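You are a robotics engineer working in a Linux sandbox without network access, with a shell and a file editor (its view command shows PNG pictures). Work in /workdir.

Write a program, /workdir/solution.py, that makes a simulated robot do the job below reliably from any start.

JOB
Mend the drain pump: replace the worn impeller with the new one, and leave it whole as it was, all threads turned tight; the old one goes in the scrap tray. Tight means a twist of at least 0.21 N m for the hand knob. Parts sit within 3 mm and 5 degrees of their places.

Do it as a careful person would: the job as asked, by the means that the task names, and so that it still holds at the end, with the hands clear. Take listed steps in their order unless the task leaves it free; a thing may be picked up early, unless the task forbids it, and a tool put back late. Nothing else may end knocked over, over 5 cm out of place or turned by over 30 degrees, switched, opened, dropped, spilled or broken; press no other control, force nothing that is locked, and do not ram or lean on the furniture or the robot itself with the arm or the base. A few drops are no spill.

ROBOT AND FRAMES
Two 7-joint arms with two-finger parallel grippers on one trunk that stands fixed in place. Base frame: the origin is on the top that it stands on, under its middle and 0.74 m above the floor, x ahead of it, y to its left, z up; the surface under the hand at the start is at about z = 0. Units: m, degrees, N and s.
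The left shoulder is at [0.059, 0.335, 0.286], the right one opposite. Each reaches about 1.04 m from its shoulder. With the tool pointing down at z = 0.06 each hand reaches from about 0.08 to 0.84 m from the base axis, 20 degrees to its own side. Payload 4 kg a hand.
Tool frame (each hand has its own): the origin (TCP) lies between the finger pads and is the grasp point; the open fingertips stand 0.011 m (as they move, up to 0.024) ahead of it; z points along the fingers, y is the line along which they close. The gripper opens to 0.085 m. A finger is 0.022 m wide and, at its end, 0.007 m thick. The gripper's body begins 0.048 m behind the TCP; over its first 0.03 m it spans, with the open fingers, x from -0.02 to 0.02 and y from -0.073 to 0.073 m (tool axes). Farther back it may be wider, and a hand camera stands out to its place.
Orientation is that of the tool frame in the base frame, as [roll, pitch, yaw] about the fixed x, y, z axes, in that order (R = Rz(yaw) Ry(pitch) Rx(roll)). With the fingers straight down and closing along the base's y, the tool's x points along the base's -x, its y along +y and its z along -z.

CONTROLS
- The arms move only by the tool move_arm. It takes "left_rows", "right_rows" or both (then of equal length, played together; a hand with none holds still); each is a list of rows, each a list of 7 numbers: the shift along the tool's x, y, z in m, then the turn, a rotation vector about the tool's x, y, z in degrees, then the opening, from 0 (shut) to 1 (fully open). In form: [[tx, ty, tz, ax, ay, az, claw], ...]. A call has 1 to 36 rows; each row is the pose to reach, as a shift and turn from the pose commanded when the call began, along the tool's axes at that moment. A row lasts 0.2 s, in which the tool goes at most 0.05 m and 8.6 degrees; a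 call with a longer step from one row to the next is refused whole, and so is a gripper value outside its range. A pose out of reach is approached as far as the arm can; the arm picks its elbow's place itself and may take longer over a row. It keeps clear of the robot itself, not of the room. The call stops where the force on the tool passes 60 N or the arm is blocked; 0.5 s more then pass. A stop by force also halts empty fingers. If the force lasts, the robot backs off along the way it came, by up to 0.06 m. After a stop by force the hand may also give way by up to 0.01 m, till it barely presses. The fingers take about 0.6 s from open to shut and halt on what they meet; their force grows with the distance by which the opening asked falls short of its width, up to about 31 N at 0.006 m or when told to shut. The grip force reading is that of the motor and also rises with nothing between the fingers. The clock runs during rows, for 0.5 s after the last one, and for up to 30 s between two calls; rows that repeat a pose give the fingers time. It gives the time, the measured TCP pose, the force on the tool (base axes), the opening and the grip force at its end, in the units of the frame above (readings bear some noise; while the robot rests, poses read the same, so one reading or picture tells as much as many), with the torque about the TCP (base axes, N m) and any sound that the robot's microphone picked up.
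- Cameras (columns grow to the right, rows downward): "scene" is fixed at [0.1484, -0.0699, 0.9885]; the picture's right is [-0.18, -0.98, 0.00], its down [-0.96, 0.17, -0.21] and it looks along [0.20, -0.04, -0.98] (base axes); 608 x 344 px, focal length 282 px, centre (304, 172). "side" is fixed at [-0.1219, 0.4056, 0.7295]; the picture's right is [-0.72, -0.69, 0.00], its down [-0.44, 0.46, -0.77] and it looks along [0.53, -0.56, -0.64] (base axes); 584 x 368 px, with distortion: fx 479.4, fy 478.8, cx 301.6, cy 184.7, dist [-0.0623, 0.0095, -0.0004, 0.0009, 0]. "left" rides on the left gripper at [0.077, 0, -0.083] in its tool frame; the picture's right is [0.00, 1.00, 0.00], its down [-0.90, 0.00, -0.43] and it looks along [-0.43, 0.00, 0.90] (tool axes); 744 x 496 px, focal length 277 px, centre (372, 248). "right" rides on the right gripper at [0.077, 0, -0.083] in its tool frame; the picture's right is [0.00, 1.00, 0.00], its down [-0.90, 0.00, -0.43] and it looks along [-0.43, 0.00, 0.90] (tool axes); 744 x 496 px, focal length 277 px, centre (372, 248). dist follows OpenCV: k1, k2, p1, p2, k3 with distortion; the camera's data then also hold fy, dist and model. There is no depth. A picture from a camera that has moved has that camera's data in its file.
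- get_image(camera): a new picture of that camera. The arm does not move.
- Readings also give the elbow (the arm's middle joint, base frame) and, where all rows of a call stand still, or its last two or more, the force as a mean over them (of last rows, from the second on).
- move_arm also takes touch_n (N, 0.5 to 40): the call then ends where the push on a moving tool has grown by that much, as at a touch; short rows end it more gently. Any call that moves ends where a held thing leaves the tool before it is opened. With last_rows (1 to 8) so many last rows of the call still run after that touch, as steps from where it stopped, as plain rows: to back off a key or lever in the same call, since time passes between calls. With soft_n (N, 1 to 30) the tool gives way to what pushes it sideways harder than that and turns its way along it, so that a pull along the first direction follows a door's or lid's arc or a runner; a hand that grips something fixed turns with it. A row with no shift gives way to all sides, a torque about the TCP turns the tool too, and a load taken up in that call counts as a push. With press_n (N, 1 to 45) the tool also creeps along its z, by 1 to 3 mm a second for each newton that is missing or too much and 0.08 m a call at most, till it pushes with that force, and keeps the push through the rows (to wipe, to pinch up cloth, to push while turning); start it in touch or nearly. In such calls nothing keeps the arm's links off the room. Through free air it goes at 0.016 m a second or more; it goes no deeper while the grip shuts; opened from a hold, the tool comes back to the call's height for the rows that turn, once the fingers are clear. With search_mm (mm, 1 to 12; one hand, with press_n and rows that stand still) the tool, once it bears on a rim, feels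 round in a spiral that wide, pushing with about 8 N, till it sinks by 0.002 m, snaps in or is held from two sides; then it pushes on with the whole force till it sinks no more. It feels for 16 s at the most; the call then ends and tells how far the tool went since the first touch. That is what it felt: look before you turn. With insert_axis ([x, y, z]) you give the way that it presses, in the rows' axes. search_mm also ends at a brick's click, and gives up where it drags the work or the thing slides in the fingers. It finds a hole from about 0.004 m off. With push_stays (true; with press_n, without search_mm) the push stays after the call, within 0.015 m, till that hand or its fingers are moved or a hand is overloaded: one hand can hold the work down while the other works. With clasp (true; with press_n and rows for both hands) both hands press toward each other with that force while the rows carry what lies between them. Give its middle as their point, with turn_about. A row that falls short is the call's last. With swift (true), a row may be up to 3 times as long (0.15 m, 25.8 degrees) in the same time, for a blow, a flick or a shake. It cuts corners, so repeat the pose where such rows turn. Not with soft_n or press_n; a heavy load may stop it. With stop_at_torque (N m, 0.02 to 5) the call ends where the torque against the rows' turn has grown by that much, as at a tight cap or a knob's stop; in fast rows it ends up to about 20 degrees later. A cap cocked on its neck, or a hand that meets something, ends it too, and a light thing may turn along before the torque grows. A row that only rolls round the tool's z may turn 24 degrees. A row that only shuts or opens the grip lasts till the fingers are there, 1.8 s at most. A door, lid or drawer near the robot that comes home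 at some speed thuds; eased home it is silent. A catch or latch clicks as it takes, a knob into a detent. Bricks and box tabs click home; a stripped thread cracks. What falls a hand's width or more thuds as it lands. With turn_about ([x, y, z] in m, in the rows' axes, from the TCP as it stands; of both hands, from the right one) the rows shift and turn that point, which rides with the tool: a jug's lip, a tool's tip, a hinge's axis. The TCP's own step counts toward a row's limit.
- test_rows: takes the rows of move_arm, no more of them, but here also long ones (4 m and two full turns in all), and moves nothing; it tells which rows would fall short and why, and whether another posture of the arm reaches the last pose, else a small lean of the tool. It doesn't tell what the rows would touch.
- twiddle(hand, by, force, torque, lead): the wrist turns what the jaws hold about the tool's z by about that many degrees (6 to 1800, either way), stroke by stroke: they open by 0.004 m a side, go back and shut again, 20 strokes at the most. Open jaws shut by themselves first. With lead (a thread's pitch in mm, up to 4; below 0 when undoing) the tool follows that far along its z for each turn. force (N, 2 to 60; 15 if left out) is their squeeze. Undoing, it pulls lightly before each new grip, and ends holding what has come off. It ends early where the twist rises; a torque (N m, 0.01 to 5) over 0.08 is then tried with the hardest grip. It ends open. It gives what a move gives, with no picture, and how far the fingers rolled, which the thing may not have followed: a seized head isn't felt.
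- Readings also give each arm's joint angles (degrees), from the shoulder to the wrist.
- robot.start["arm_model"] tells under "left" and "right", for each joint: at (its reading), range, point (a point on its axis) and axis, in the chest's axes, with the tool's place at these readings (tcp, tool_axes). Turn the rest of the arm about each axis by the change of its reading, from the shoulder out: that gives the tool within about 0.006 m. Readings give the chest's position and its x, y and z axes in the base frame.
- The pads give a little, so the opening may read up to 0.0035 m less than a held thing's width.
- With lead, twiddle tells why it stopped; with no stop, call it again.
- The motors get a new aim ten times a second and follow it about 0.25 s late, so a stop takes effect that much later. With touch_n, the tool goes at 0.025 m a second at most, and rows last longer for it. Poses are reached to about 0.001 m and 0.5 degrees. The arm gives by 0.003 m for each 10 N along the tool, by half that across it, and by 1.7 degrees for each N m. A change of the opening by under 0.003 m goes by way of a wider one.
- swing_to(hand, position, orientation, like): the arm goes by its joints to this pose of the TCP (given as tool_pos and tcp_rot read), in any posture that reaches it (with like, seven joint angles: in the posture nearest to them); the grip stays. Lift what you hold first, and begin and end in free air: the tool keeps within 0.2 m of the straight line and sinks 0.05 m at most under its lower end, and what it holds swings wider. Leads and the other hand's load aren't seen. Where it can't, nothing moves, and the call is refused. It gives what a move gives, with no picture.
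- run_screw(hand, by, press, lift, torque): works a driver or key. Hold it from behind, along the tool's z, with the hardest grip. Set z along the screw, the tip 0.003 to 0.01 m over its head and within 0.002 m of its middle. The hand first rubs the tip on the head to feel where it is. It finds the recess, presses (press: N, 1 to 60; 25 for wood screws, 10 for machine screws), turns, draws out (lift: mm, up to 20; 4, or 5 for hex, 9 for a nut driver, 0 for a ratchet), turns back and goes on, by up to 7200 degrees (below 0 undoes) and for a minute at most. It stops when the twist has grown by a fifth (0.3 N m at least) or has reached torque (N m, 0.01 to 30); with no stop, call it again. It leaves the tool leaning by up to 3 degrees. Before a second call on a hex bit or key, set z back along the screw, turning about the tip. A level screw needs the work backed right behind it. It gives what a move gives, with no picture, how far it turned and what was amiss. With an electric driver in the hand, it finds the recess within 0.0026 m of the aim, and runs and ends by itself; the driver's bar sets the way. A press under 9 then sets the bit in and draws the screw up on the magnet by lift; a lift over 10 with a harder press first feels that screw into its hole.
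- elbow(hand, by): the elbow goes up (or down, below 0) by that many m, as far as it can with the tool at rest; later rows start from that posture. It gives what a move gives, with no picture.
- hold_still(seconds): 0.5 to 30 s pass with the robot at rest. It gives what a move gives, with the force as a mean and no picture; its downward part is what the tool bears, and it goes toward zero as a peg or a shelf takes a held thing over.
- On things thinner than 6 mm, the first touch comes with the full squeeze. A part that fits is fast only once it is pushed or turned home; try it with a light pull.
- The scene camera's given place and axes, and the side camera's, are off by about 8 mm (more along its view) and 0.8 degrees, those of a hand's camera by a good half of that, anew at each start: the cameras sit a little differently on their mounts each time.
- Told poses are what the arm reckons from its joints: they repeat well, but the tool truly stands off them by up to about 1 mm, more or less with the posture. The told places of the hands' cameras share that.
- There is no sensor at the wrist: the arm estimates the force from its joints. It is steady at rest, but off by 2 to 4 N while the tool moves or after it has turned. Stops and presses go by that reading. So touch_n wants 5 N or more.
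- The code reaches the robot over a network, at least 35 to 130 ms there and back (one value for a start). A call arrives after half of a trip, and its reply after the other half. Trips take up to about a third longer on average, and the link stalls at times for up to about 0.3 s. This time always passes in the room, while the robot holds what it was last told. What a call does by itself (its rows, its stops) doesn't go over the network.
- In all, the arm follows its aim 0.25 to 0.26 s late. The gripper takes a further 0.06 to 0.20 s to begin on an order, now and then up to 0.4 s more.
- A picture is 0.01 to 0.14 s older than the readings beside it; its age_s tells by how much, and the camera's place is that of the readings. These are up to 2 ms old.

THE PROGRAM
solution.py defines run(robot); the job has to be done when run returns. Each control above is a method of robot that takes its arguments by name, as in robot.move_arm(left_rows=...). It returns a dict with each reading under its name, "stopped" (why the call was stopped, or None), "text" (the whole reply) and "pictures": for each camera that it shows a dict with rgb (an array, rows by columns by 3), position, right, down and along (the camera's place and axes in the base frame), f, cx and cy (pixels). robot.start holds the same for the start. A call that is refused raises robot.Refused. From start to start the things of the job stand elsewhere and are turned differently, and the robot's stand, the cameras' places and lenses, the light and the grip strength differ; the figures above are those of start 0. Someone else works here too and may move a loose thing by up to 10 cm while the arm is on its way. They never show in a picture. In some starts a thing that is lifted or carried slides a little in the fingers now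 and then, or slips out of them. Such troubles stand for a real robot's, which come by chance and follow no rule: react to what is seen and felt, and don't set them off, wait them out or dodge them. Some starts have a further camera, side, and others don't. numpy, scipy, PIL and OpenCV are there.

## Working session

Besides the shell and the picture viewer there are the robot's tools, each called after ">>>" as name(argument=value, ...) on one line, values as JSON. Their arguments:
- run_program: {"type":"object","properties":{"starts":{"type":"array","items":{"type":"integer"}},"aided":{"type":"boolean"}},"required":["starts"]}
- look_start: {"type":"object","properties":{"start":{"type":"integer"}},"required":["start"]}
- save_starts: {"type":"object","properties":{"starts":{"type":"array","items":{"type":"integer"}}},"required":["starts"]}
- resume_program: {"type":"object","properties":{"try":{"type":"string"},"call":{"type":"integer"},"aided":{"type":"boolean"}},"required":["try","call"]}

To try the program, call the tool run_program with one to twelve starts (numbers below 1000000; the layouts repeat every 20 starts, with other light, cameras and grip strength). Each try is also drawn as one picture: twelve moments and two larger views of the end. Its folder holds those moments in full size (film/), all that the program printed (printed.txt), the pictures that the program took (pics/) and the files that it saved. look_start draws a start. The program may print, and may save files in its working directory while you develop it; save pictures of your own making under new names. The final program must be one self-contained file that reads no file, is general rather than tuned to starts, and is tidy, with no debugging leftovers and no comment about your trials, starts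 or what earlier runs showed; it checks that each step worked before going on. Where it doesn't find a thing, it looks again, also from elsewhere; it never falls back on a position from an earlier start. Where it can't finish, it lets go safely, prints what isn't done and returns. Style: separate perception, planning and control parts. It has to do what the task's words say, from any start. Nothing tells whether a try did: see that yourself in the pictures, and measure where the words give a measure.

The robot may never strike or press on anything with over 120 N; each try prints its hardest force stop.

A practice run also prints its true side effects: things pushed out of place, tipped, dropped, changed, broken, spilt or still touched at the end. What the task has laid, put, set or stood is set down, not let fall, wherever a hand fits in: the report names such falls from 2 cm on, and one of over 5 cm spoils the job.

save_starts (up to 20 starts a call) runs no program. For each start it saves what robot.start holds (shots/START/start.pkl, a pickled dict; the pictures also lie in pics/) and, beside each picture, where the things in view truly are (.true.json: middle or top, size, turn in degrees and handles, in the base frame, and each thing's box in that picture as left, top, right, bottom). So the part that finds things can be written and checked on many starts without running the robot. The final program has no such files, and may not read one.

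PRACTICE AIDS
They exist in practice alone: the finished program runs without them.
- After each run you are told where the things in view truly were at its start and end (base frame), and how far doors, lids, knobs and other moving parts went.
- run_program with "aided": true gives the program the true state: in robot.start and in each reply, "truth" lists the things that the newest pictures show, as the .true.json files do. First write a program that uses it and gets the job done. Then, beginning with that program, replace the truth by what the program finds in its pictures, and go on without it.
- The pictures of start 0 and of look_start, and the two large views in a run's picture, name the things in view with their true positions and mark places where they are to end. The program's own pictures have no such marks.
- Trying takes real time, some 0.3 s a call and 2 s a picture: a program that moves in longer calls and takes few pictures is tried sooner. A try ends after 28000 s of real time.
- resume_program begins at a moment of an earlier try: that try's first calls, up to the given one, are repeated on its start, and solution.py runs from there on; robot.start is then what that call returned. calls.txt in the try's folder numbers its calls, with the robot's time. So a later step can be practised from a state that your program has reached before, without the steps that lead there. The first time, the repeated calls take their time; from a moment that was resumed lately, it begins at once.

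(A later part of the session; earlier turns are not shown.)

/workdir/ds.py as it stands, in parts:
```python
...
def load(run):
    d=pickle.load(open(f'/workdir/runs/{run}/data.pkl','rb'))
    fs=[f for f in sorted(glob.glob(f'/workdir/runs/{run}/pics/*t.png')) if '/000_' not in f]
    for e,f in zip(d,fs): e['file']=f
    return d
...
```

View /workdir/v/scenes.png

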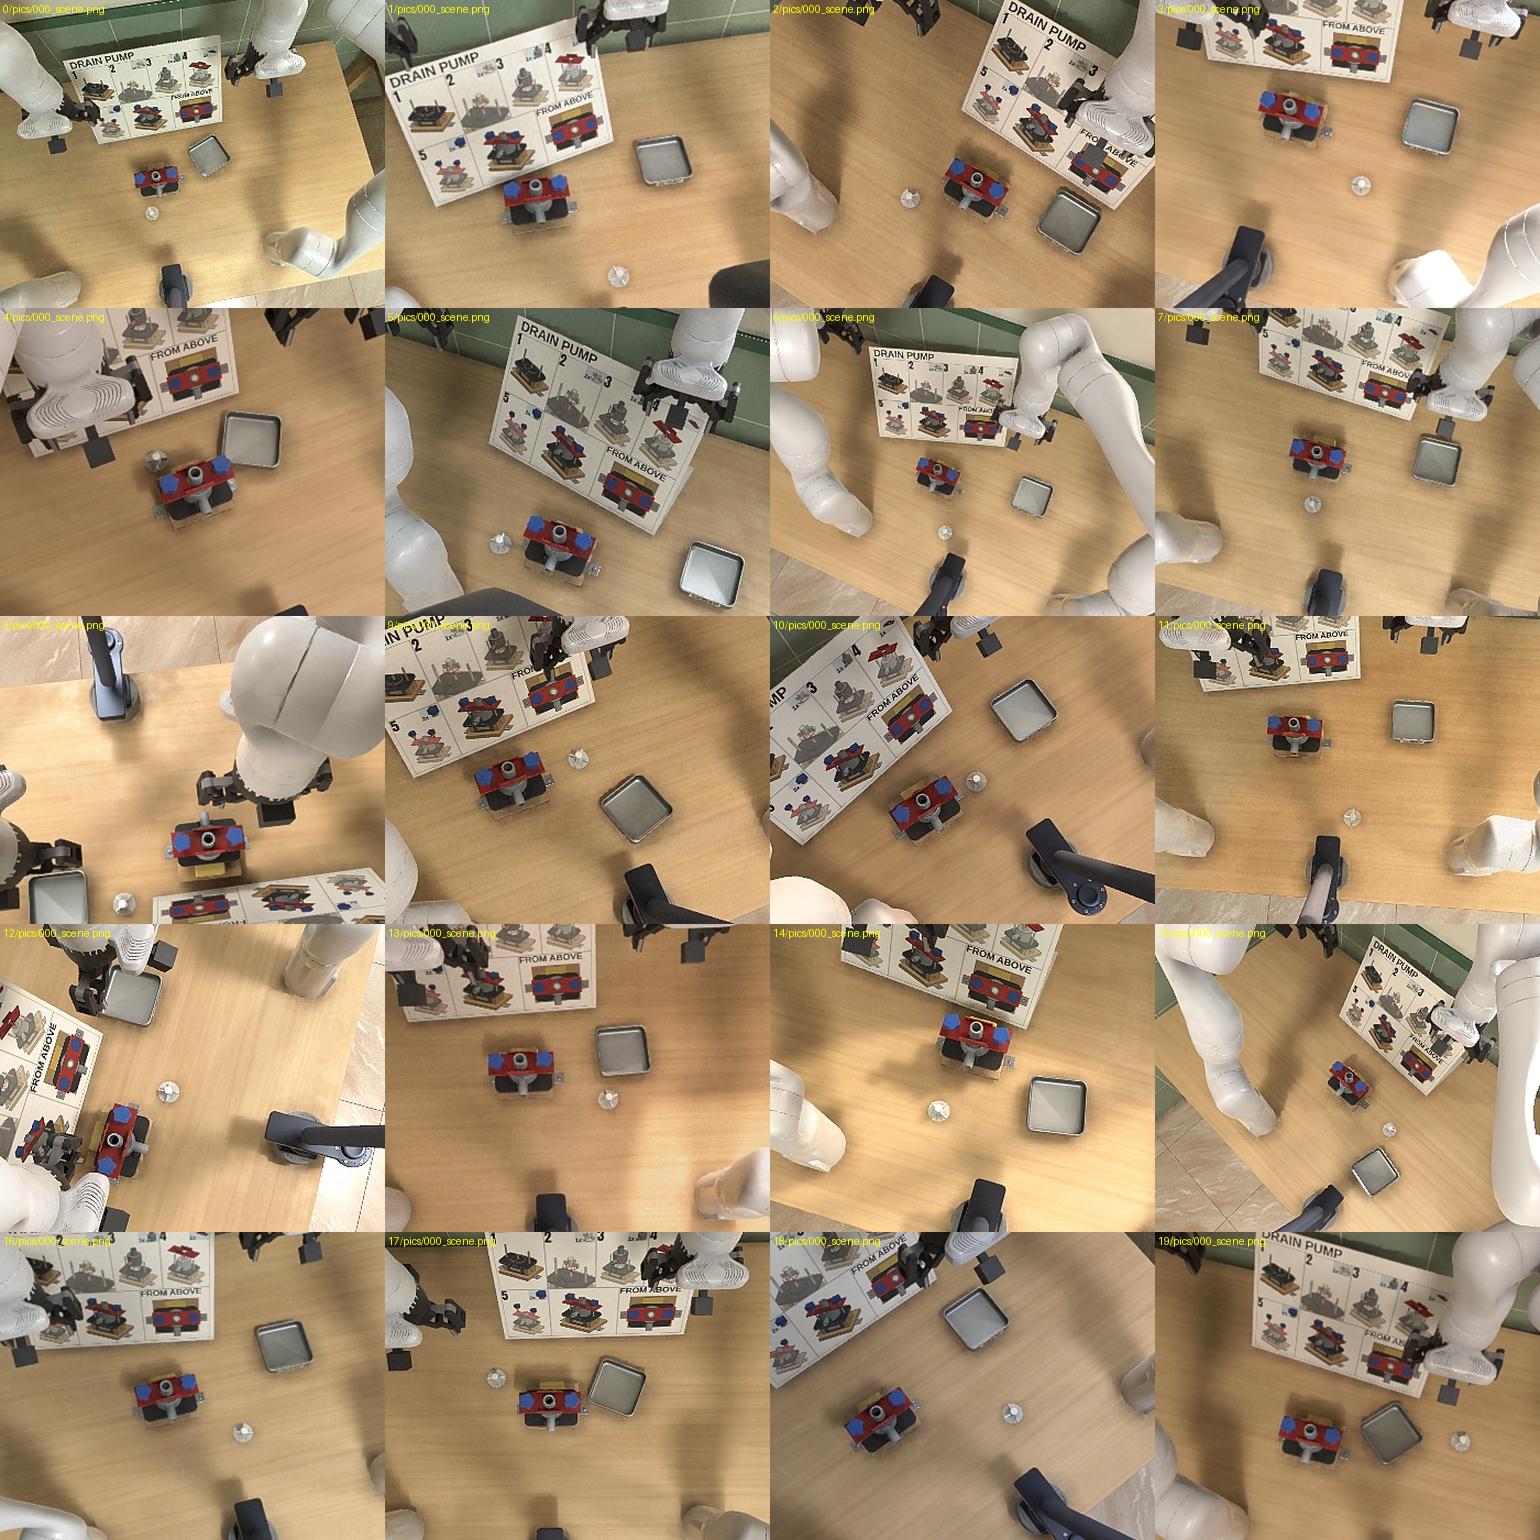

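```bash
cd /workdir && python - <<'E'
import json,glob
for i in range(20):
    T={}
    for f in glob.glob(f'shots/{i}/pics/*.true.json'):
        j=json.load(open(f)); 
        L=j if isinstance(j,list) else j.get('things',j)
        for t in L: T[t['name']]=t
    print(i,' | '.join('%s %s %s'%(k[:8],T[k]['centre'][:2],T[k]['yaw']) for k in ('clamp plate','leaflet','scrap tray','new impeller') if k in T))
E
python -c "
import pickle;s=pickle.load(open('/workdir/shots/0/start.pkl','rb'));print(s.keys());print(s['arm_model']['right'])"
```

```text
0 clamp pl [0.325, 0.0] -90.0 | leaflet [0.588, -0.029] -89.0 | scrap tr [0.383, -0.173] 22.0 | new impe [0.231, 0.039] -157.0
1 clamp pl [0.325, 0.1] -90.0 | leaflet [0.516, 0.133] -77.0 | scrap tr [0.395, -0.19] -90.0 | new impe [0.157, -0.036] 21.0
2 clamp pl [0.275, 0.05] -90.0 | leaflet [0.517, -0.029] -94.0 | scrap tr [0.327, -0.159] -91.0 | new impe [0.19, 0.168] 56.0
3 clamp pl [0.325, 0.0] -90.0 | leaflet [0.54, 0.045] -82.0 | scrap tr [0.395, -0.29] -90.0 | new impe [0.229, -0.178] 99.0
4 clamp pl [0.325, 0.05] -90.0 | leaflet [0.602, 0.091] -92.0 | scrap tr [0.389, -0.093] 151.0 | new impe [0.42, 0.09] 167.0
5 clamp pl [0.225, 0.15] -90.0 | leaflet [0.472, 0.176] -101.0 | scrap tr [0.295, -0.14] -90.0 | new impe [0.207, 0.273] -177.0
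6 clamp pl [0.275, 0.15] -90.0 | leaflet [0.499, 0.233] -72.0 | scrap tr [0.345, -0.14] -90.0 | new impe [0.133, 0.067] -173.0
7 clamp pl [0.325, 0.1] -90.0 | leaflet [0.599, 0.102] -94.0 | scrap tr [0.395, -0.19] -90.0 | new impe [0.214, 0.09] 125.0
8 clamp pl [0.325, 0.15] -90.0 | leaflet [0.499, 0.248] -89.0 | scrap tr [0.395, -0.14] -90.0 | new impe [0.412, -0.019] 37.0
9 clamp pl [0.325, 0.15] -90.0 | leaflet [0.541, 0.135] -86.0 | scrap tr [0.198, -0.065] -162.0 | new impe [0.346, 0.003] 48.0
10 clamp pl [0.225, 0.15] -90.0 | leaflet [0.443, 0.208] -80.0 | scrap tr [0.295, -0.14] -90.0 | new impe [0.225, 0.03] -44.0
11 clamp pl [0.325, 0.1] -90.0 | leaflet [0.575, 0.176] -81.0 | scrap tr [0.395, -0.19] -90.0 | new impe [0.135, -0.05] 177.0
12 clamp pl [0.325, 0.1] -90.0 | leaflet [0.521, 0.111] -89.0 | scrap tr [0.395, -0.19] -90.0 | new impe [0.268, -0.022] 98.0
13 clamp pl [0.325, 0.05] -90.0 | leaflet [0.573, 0.104] -87.0 | scrap tr [0.375, -0.162] 3.0 | new impe [0.271, -0.124] 113.0
14 clamp pl [0.325, 0.1] -90.0 | leaflet [0.518, 0.213] -96.0 | scrap tr [0.259, -0.082] 100.0 | new impe [0.188, 0.134] 58.0
15 clamp pl [0.325, 0.2] -90.0 | leaflet [0.592, 0.211] -93.0 | scrap tr [0.189, -0.036] 168.0 | new impe [0.318, 0.018] 116.0
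16 clamp pl [0.325, 0.1] -90.0 | leaflet [0.585, 0.153] -100.0 | scrap tr [0.395, -0.19] -90.0 | new impe [0.222, -0.045] 161.0
17 clamp pl [0.325, 0.0] -90.0 | leaflet [0.592, -0.098] -89.0 | scrap tr [0.371, -0.149] 68.0 | new impe [0.399, 0.13] 95.0
18 clamp pl [0.325, 0.15] -90.0 | leaflet [0.621, 0.08] -90.0 | scrap tr [0.395, -0.14] -90.0 | new impe [0.185, -0.076] 83.0
19 clamp pl [0.275, 0.2] -90.0 | leaflet [0.555, 0.198] -94.0 | scrap tr [0.342, 0.04] 138.0 | new impe [0.367, -0.116] -120.0
dict_keys(['stopped', 'text', 't', 'left_tool_pos', 'left_tcp_rot', 'left_force', 'left_moment', 'left_opening', 'left_gripper_force', 'left_joint angles', 'left_elbow', 'right_tool_pos', 'right_tcp_rot', 'right_force', 'right_moment', 'right_opening', 'right_gripper_force', 'right_joint angles', 'right_elbow', 'chest position', 'chest axes', 'pictures', 'arm_model'])
{'at': [-37.86, 29.64, -74.66, 82.35, 28.45, 89.01, 144.95], 'range': [[-175.0, 175.0], [-126.0, 126.0], [-175.0, 175.0], [2.0, 145.0], [-175.0, 175.0], [-117.0, 117.0], [-175.0, 175.0]], 'point': [[0.06, -0.33, -0.1283], [0.0567, -0.3342, 0.0], [0.1349, -0.4031, 0.1829], [0.2139, -0.4624, 0.3688], [0.3813, -0.338, 0.3689], [0.4679, -0.2771, 0.3674], [0.4682, -0.2765, 0.1999]], 'axis': [[0.0, 0.0, 1.0], [0.6137, 0.7896, 0.0], [-0.3905, 0.3035, -0.8691], [-0.4994, 0.7233, 0.477], [-0.8185, -0.5744, 0.0141], [-0.5745, 0.8185, 0.0006], [-0.0022, -0.0023, 1.0]], 'slides': [False, False, False, False, False, False, False], 'tcp': [0.4685, -0.2762, 0.0579], 'tool_axes': [[-1.0, -0.0002, -0.0022], [-0.0003, 1.0, 0.0023], [0.0022, 0.0023, -1.0]]}
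```

```bash
cd /workdir && for s in 1 3 8; do echo S$s; grep -E "==|choose|Setback|unreach" runs/011_start$s/log.txt | cut -c1-150 | head -48 | tr '\n' ';' | sed 's/ pic [0-9]* 0.0s//g; s/  */ /g'; echo; done; grep -n -B8 -A22 "thud" runs/011_start3/log.txt | cut -c1-220
```

```text
S1
 0.0 == find the pump; 37.3 == find the scrap tray and the new impeller; 37.3 == take off hand knob 1; 177.5 choose (270.0 -30.0 32.5 y36.0 t0); 192.0 == take off hand knob 2; 322.5 unreachable right hand would fall short: row 7, 8, 9 (row 7: joint 6, 7 at its end (1 is at the shoulder); short by 0.003 m and 55.0 degrees; 322.5 unreachable right hand would fall short: row 7, 8, 9 (row 7: joint 6, 7 at its end (1 is at the shoulder); short by 0.003 m and 48.0 degrees; 322.5 choose (360.0 -40.0 32.5 y-144.0 t0); 339.8 == take off the clamp plate; 339.8 choose (324.9 99.9 125.8 y-90.0 t0); 344.7 choose (324.9 99.9 125.8 y-89.9 t0); 352.8 choose (150.0 140.0 26.0 y-90.0 t0); 367.0 == take off the pump housing; 367.0 choose (324.9 99.9 128.0 y-0.0 t0); 374.9 choose (324.9 99.9 128.0 y0.2 t0); 383.6 choose (560.0 -180.0 70.0 y-0.0 t0); 400.9 == put the worn impeller in the scrap tray; 400.9 choose (324.9 99.9 104.0 y-90.0 t0); 410.5 choose (324.9 99.9 104.0 y-90.2 t0); 417.6 choose (397.1 -189.2 44.0 y-90.3 t0); 424.3 choose (394.6 -190.1 44.0 y-89.9 t0); 436.1 == fit the new impeller; 436.1 choose (156.9 -36.4 40.0 y-69.1 t0); 443.3 choose (157.0 -36.5 40.0 y-70.1 t0); 451.6 choose (324.9 99.9 104.0 y-90.0 t0); 474.1 == fit the pump housing; 474.1 choose (560.7 -180.1 70.0 y0.0 t0); 480.1 choose (637.1 -203.2 70.0 y-28.2 t0); 485.6 choose (636.6 -203.1 70.0 y-28.2 t0); 493.9 choose (324.9 99.9 128.0 y-30.0 t0); 510.4 == fit the clamp plate; 510.4 choose (150.0 140.0 26.0 y-90.0 t0); 515.8 choose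 (149.8 139.6 26.0 y-90.1 t0); 524.0 choose (324.9 99.9 125.8 y-90.0 t0); 539.1 == start hand knob 1 on its stud; 539.1 choose (269.2 -29.6 32.5 y-72.7 t0); 543.8 choose (269.1 -29.6 32.5 y-72.6 t0); 572.0 == run hand knob 1 down; 676.0 == start hand knob 2 on its stud; 676.0 choose (359.4 -39.4 32.5 y108.3 t0); 682.8 choose (359.2 -39.4 32.5 y107.3 t0); 715.2 == run hand knob 2 down; 816.4 == turn both hand knobs tight; 856.9 == check the finished work; 866.5 Setback: the pump housing isn't seen in its place; 872.2 == check the finished work; 882.0 Setback: the pump housing isn't seen in its place; 886.3 == check the finished work;
S3
 0.0 == find the pump; 36.4 == find the scrap tray and the new impeller; 36.4 == take off hand knob 1; 173.6 choose (240.0 110.0 32.5 y-8.9 t0); 187.4 == take off hand knob 2; 317.0 choose (380.0 -130.0 32.5 y-8.9 t0); 330.8 == take off the clamp plate; 330.8 choose (325.0 0.1 125.8 y-89.9 t0); 336.4 choose (325.0 0.1 125.8 y-89.8 t0); 344.4 choose (300.0 230.0 26.0 y-89.9 t0); 359.0 == take off the pump housing; 359.0 choose (325.0 0.1 128.0 y0.1 t0); 365.2 choose (325.0 0.1 128.0 y0.1 t0); 373.2 choose (180.0 -20.0 70.0 y0.1 t0); 377.0 Setback: the arm was stopped: stopped in row 2 (right hand): the held thing left the tool; the commanded pose is now the measured one; 382.0 == take off the pump housing; 382.0 == put the worn impeller in the scrap tray; 382.0 choose (325.0 0.1 104.0 y-89.9 t0); 387.9 choose (325.0 0.1 104.0 y-90.4 t0); 394.6 choose (397.7 -290.3 44.0 y-89.9 t0); 399.3 choose (395.3 -290.3 44.0 y-90.2 t0); 410.7 == fit the new impeller; 410.7 choose (229.1 -178.5 40.0 y-81.3 t0); 416.0 choose (228.5 -178.4 40.0 y-81.8 t0); 422.9 choose (325.0 0.1 104.0 y-89.9 t0); 437.8 == fit the pump housing; 437.8 choose (182.8 5.5 70.0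 y-10.6 t0); 443.3 choose (182.8 5.5 70.0 y-10.7 t0); 451.8 choose (325.0 0.1 128.0 y0.1 t0); 467.2 == fit the clamp plate; 467.2 choose (300.0 229.0 26.0 y-89.8 t0); 473.5 choose (299.9 229.1 26.0 y-89.8 t0); 481.9 choose (325.0 0.1 125.8 y-89.9 t0); 497.4 == start hand knob 1 on its stud; 497.4 choose (239.8 110.2 32.5 y-45.1 t0); 502.3 choose (239.8 110.4 32.5 y-45.1 t0); 529.4 == run hand knob 1 down; 627.0 == start hand knob 2 on its stud; 627.0 choose (379.9 -130.5 32.5 y-116.9 t0); 631.5 choose (379.7 -130.5 32.5 y-117.0 t0); 659.8 == run hand knob 2 down; 758.7 == turn both hand knobs tight; 800.7 == check the finished work; 810.5 Setback: the pump housing isn't seen in its place; 817.0 == check the finished work; 826.8 Setback: the pump housing isn't seen in its place; 832.9 == check the finished work; 842.7 Setback: the pump housing isn't seen in its place;
S8
 0.0 == find the pump; 34.2 == find the scrap tray and the new impeller; 34.2 == take off hand knob 1; 173.8 choose (270.0 20.0 32.5 y36.6 t0); 187.7 == take off hand knob 2; 318.5 choose (220.0 90.0 32.5 y36.6 t0); 332.3 == take off the clamp plate; 332.3 choose (324.5 149.8 125.8 y-89.4 t0); 339.0 choose (324.5 149.8 125.8 y-89.5 t0); 347.1 choose (570.0 -140.0 26.0 y-89.4 t0); 362.4 == take off the pump housing; 362.4 choose (324.5 149.8 128.0 y0.6 t0); 368.6 choose (324.5 149.8 128.0 y0.8 t0); 376.6 choose (180.0 200.0 70.0 y0.6 t0); 390.5 == put the worn impeller in the scrap tray; 390.5 choose (324.5 149.8 104.0 y-89.4 t0); 397.0 choose (324.5 149.8 104.0 y-89.5 t0); 403.6 choose (397.8 -139.5 44.0 y-90.0 t0); 408.3 choose (394.6 -141.8 44.0 y-89.4 t0); 409.9 choose (394.8 -141.8 44.0 y-89.4 t0); 421.2 == fit the new impeller; 421.2 choose (412.7 -19.1 40.0 y-82.4 t0); 425.7 choose (411.5 -20.2 40.0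 y-82.5 t0); 432.7 choose (324.5 149.8 104.0 y-119.4 t0); 447.5 == fit the pump housing; 447.5 choose (179.9 199.8 70.0 y0.7 t0); 454.5 choose (179.9 199.5 70.0 y0.7 t0); 462.4 choose (324.5 149.8 128.0 y0.6 t0); 477.7 == fit the clamp plate; 477.7 choose (569.7 -140.7 26.0 y-89.6 t0); 483.9 choose (569.8 -140.6 26.0 y-89.6 t0); 492.0 choose (324.5 149.8 125.8 y-89.4 t0); 508.6 == start hand knob 1 on its stud; 508.6 choose (270.8 20.1 32.5 y-72.1 t0); 512.9 choose (270.6 19.8 32.5 y-71.6 t0); 540.4 == run hand knob 1 down; 640.9 == start hand knob 2 on its stud; 640.9 choose (221.1 90.6 32.5 y0.5 t0); 647.2 choose (221.0 90.3 32.5 y0.9 t0); 673.8 == run hand knob 2 down; 770.6 == turn both hand knobs tight; 812.4 == check the finished work; 822.0 Setback: the pump housing isn't seen in its place; 828.2 == check the finished work; 838.0 Setback: the pump housing isn't seen in its place; 844.0 == check the finished work; 853.8 Setback: the pump housing isn't seen in its place; 860.2 == check the finished work;
221- 365.2    sight pump housing True (325.0 0.1 58.0 y0.1 t0) seated err(0.2 0.1 0.0 y0) tilt 0 a0.84 pic 18 0.6s
222- 365.2    choose (325.0 0.1 128.0 y0.1 t0) pic 18 0.0s
223- 367.2       travel 3 [ 3.243e+02 -2.000e-01  1.579e+02] [-179.9, 0.0, -179.9] F [1.0, -1.8, 4.0] op 0.04 q7 85.5
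224- 369.1       feel 7 [ 3.242e+02 -2.000e-01  1.273e+02] [-179.8, 0.0, -179.9] F [0.0, 1.3, -0.4] op 0.04 q7 82.7
225- 370.2       grip 1 [ 3.243e+02 -1.000e-01  1.275e+02] [-179.9, 0.0, -179.9] F [0.2, 1.1, -0.2] op 0.0239 q7 82.7
226- 373.2       feel 12 [ 3.246e+02 -3.000e-01  1.730e+02] [-179.9, 0.0, -179.9] F [0.2, 0.2, -1.2] op 0.0239 q7 86.4
227- 373.2    choose (180.0 -20.0 70.0 y0.1 t0) pic 18 0.0s
228- 374.6       travel 1 [325.   -1.1 200.1] [-179.8, 0.0, -179.9] F [-0.1, 0.5, -1.1] op 0.0239 q7 88.5
229: 376.1       travel 4 [179.5 -20.9 199.9] [-179.8, 0.1, -179.9] F [-1.3, 0.6, -0.4] op 0.0 q7 71.3 heard: thud
230- 377.0       travel 5 [181.1 -21.  188.5] [-179.9, 0.1, -179.9] F [-0.1, 1.1, -0.6] op 0.0 q7 70.8 stopped in row 2 (right hand): the held thing left the tool; the commanded pose is now the measured one
231- 377.0 Setback: the arm was stopped: stopped in row 2 (right hand): the held thing left the tool; the commanded pose is now the measured one
232- 377.9       grip 1 [180.3 -20.1 188.6] [-179.9, 0.0, -179.9] F [0.1, 0.7, -0.1] op 0.0101 q7 70.7
233- 379.1       travel 3 [179.2 -20.6 200.3] [-179.9, 0.0, -179.8] F [0.0, 0.7, -0.8] op 0.0101 q7 71.8
234- 380.2       travel 3 [181.6 -21.  200.3] [-179.9, 0.0, -179.8] F [0.4, -1.0, 0.3] op 0.0101 q7 72.1
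235- 380.2    note pump housing (181.1 -21.0 0.0 y0.0 t0) err(-143.7 -21.0 -58.0 y0) tilt 0 pic 18 0.0s
236- 382.0       travel 3 [181.6 -21.  200.2] [-179.9, 0.0, -179.8] F [0.9, -0.6, 0.1] op 0.0851 q7 72.1
237- 382.0    note pump housing (182.8 5.5 0.0 y-10.6 t0) err(0.2 0.1 0.0 y0) tilt 0 pic 19 0.0s
238- 382.0    sight pump housing True (182.8 5.5 0.0 y-10.6 t0)  err(0.2 0.1 0.0 y0) tilt 0 a0.77 pic 19 0.6s
239- 382.0 == take off the pump housing
240- 382.0 == put the worn impeller in the scrap tray
241- 382.0    choose (325.0 0.1 104.0 y-89.9 t0) pic 19 0.0s
242- 383.5       travel 1 [181.6 -21.  200.2] [-179.9, 0.0, -179.8] F [0.9, -0.4, -0.1] op 0.0851 q7 72.1
243- 386.6       travel 12 [326.1   0.  199.7] [-180.0, 0.2, 89.8] F [-2.5, 2.1, -3.3] op 0.0304 q7 15.2
244- 387.9       travel 4 [325.4   0.5 149.5] [179.9, 0.2, 90.0] F [-1.5, 1.6, -3.7] op 0.0304 q7 11.8
245- 387.9    note worn impeller (325.0 -0.8 63.4 y-0.4 t0) err(0.0 -0.8 -0.6 y-0) tilt 0 pic 20 0.0s
246- 387.9    sight worn impeller True (325.0 0.1 64.0 y-0.4 t0) seated err(0.0 0.1 0.0 y-0) tilt 0 a0.63 pic 20 0.3s
247- 387.9    choose (325.0 0.1 104.0 y-90.4 t0) pic 20 0.0s
248- 389.5       travel 3 [325.6   0.6 134. ] [179.8, 0.1, 89.4] F [-2.7, 2.1, -3.5] op 0.0304 q7 10.2
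249- 391.5       feel 7 [326.2   0.6 103.8] [179.8, 0.1, 89.4] F [1.8, -0.1, -1.0] op 0.0304 q7 7.1
250- 392.6       grip 1 [325.7   1.  104.1] [179.8, 0.1, 89.5] F [1.3, 0.5, 2.1] op 0.0148 q7 7.1
251- 394.6       feel 7 [326.    0.6 132.3] [179.8, 0.1, 89.4] F [-1.6, -1.2, -1.4] op 0.0148 q7 9.5
```

```bash
cd /workdir && grep -A28 "== turn both" runs/011_start3/log.txt | cut -c1-420; grep -l thud runs/*/log.txt runs/*/calls.txt runs/*/printed.txt; head -5 runs/011_start3/calls.txt | cut -c1-200
```

```text
 758.7 == turn both hand knobs tight
 759.7       travel 2 [325.6 -45.3 200. ] [179.9, 0.0, 47.2] F [-1.2, 3.5, -3.9] op 0.0389 q7 -31.7
 762.4       travel 10 [325.8  46.4 199.8] [179.9, 0.2, 126.5] F [-0.9, 1.8, -2.9] op 0.0389 q7 29.1
 763.5       travel 3 [325.1  45.9 188. ] [179.9, 0.2, 126.3] F [-1.4, 1.8, -2.7] op 0.0389 q7 28.2
 763.5    note hand knob (324.0 47.1 107.5 y17.4 t0) err(-1.0 1.1 3.5 y0) tilt 0 pic 53 0.0s
 763.5    sight hand knob True (324.9 46.1 104.0 y17.4 t0) seated err(-0.1 0.1 0.0 y0) tilt 0 a0.91 pic 53 0.3s
 765.2       travel 3 [325.3  46.5 172.6] [179.8, 0.1, 125.3] F [-0.7, 1.9, -2.6] op 0.0389 q7 26.5
 767.2       feel 7 [325.5  46.2 142.5] [179.9, 0.1, 125.3] F [-0.1, 1.3, 0.7] op 0.0389 q7 24.3
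 780.7       twist_tight 0 [325.   46.  142.2] [180.0, 0.1, 86.4] F [-1.4, 0.4, -2.4] op 0.0448 q7 -8.4 fingers rolled: 21.0 strokes: 2 stopped: the twist at the wrist rose to the torque asked for
 781.6       travel 2 [325.2  45.5 200.2] [180.0, 0.0, 86.3] F [-1.8, 0.7, -1.2] op 0.0448 q7 -4.3
 783.2       travel 5 [325.2 -45.7 200.1] [179.7, -0.4, 119.4] F [1.3, 0.6, 0.3] op 0.0389 q7 26.1
 784.3       travel 3 [325.2 -46.  187.2] [179.9, -0.3, 119.2] F [-0.1, 0.4, 0.0] op 0.0389 q7 25.2
 784.3    note hand knob (324.7 -45.1 105.3 y10.9 t0) err(-0.3 0.9 1.3 y1) tilt 0 pic 54 0.0s
 784.3    sight hand knob True (325.1 -45.9 104.0 y10.9 t0) seated err(0.1 0.1 0.0 y1) tilt 0 a0.89 pic 54 0.2s
 785.8       travel 3 [325.4 -45.7 172.5] [180.0, -0.1, 119.1] F [-0.5, -1.0, -0.3] op 0.0389 q7 24.1
 787.7       feel 7 [325.5 -45.9 142.4] [180.0, -0.1, 119.1] F [0.0, -0.1, 0.6] op 0.0389 q7 21.9
 800.7       twist_tight 0 [325.1 -46.  142.3] [-179.9, -0.1, 97.8] F [-0.6, 0.7, -1.8] op 0.0448 q7 5.0 fingers rolled: 17.0 strokes: 2 stopped: the twist at the wrist rose to the torque asked for
 800.7 == check the finished work
 801.6       travel 2 [325.  -46.3 200.3] [-180.0, -0.2, 97.8] F [-1.5, 1.6, -0.6] op 0.0448 q7 9.7
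 804.4       travel 11 [325.5  -0.4 200.4] [-179.7, -0.1, -179.7] F [1.2, -0.2, 3.1] op 0.0848 q7 77.3
 805.5       travel 3 [ 3.244e+02 -1.000e-01  1.748e+02] [-179.8, -0.1, -179.9] F [1.7, -1.7, 2.8] op 0.0848 q7 75.2
 806.4       travel 1 [3.250e+02 2.000e-01 2.006e+02] [-180.0, 0.0, -179.9] F [0.7, -0.1, 2.5] op 0.0848 q7 77.0
 809.3       travel 12 [3.246e+02 3.000e-01 2.003e+02] [-179.7, -0.1, 90.0] F [-0.1, 1.1, -1.5] op 0.0848 q7 1.1
 810.5       travel 3 [3.253e+02 1.000e-01 1.752e+02] [-180.0, 0.0, 90.2] F [0.4, 1.9, -0.9] op 0.0848 q7 -1.1
 810.5    sight pump housing False (325.0 0.1 58.0 y0.4 t0) seated err(0.2 0.1 0.0 y0) tilt 0  pic 56 5.3s
 810.5 Setback: the pump housing isn't seen in its place
 817.0       travel 3 [ 3.248e+02 -2.000e-01  2.001e+02] [179.9, 0.0, 90.2] F [-0.5, 1.3, -0.6] op 0.0848 q7 0.9
 817.0 == check the finished work
 817.8       travel 1 [ 3.248e+02 -2.000e-01  1.999e+02] [-180.0, 0.0, 90.2] F [-0.6, 1.1, -0.4] op 0.0848 q7 0.9
runs/011_start3/log.txt
1 1.2 s move_arm
2 4.7 s move_arm
3 6.5 s move_arm
4 7.3 s move_arm
5 9.2 s move_arm
```

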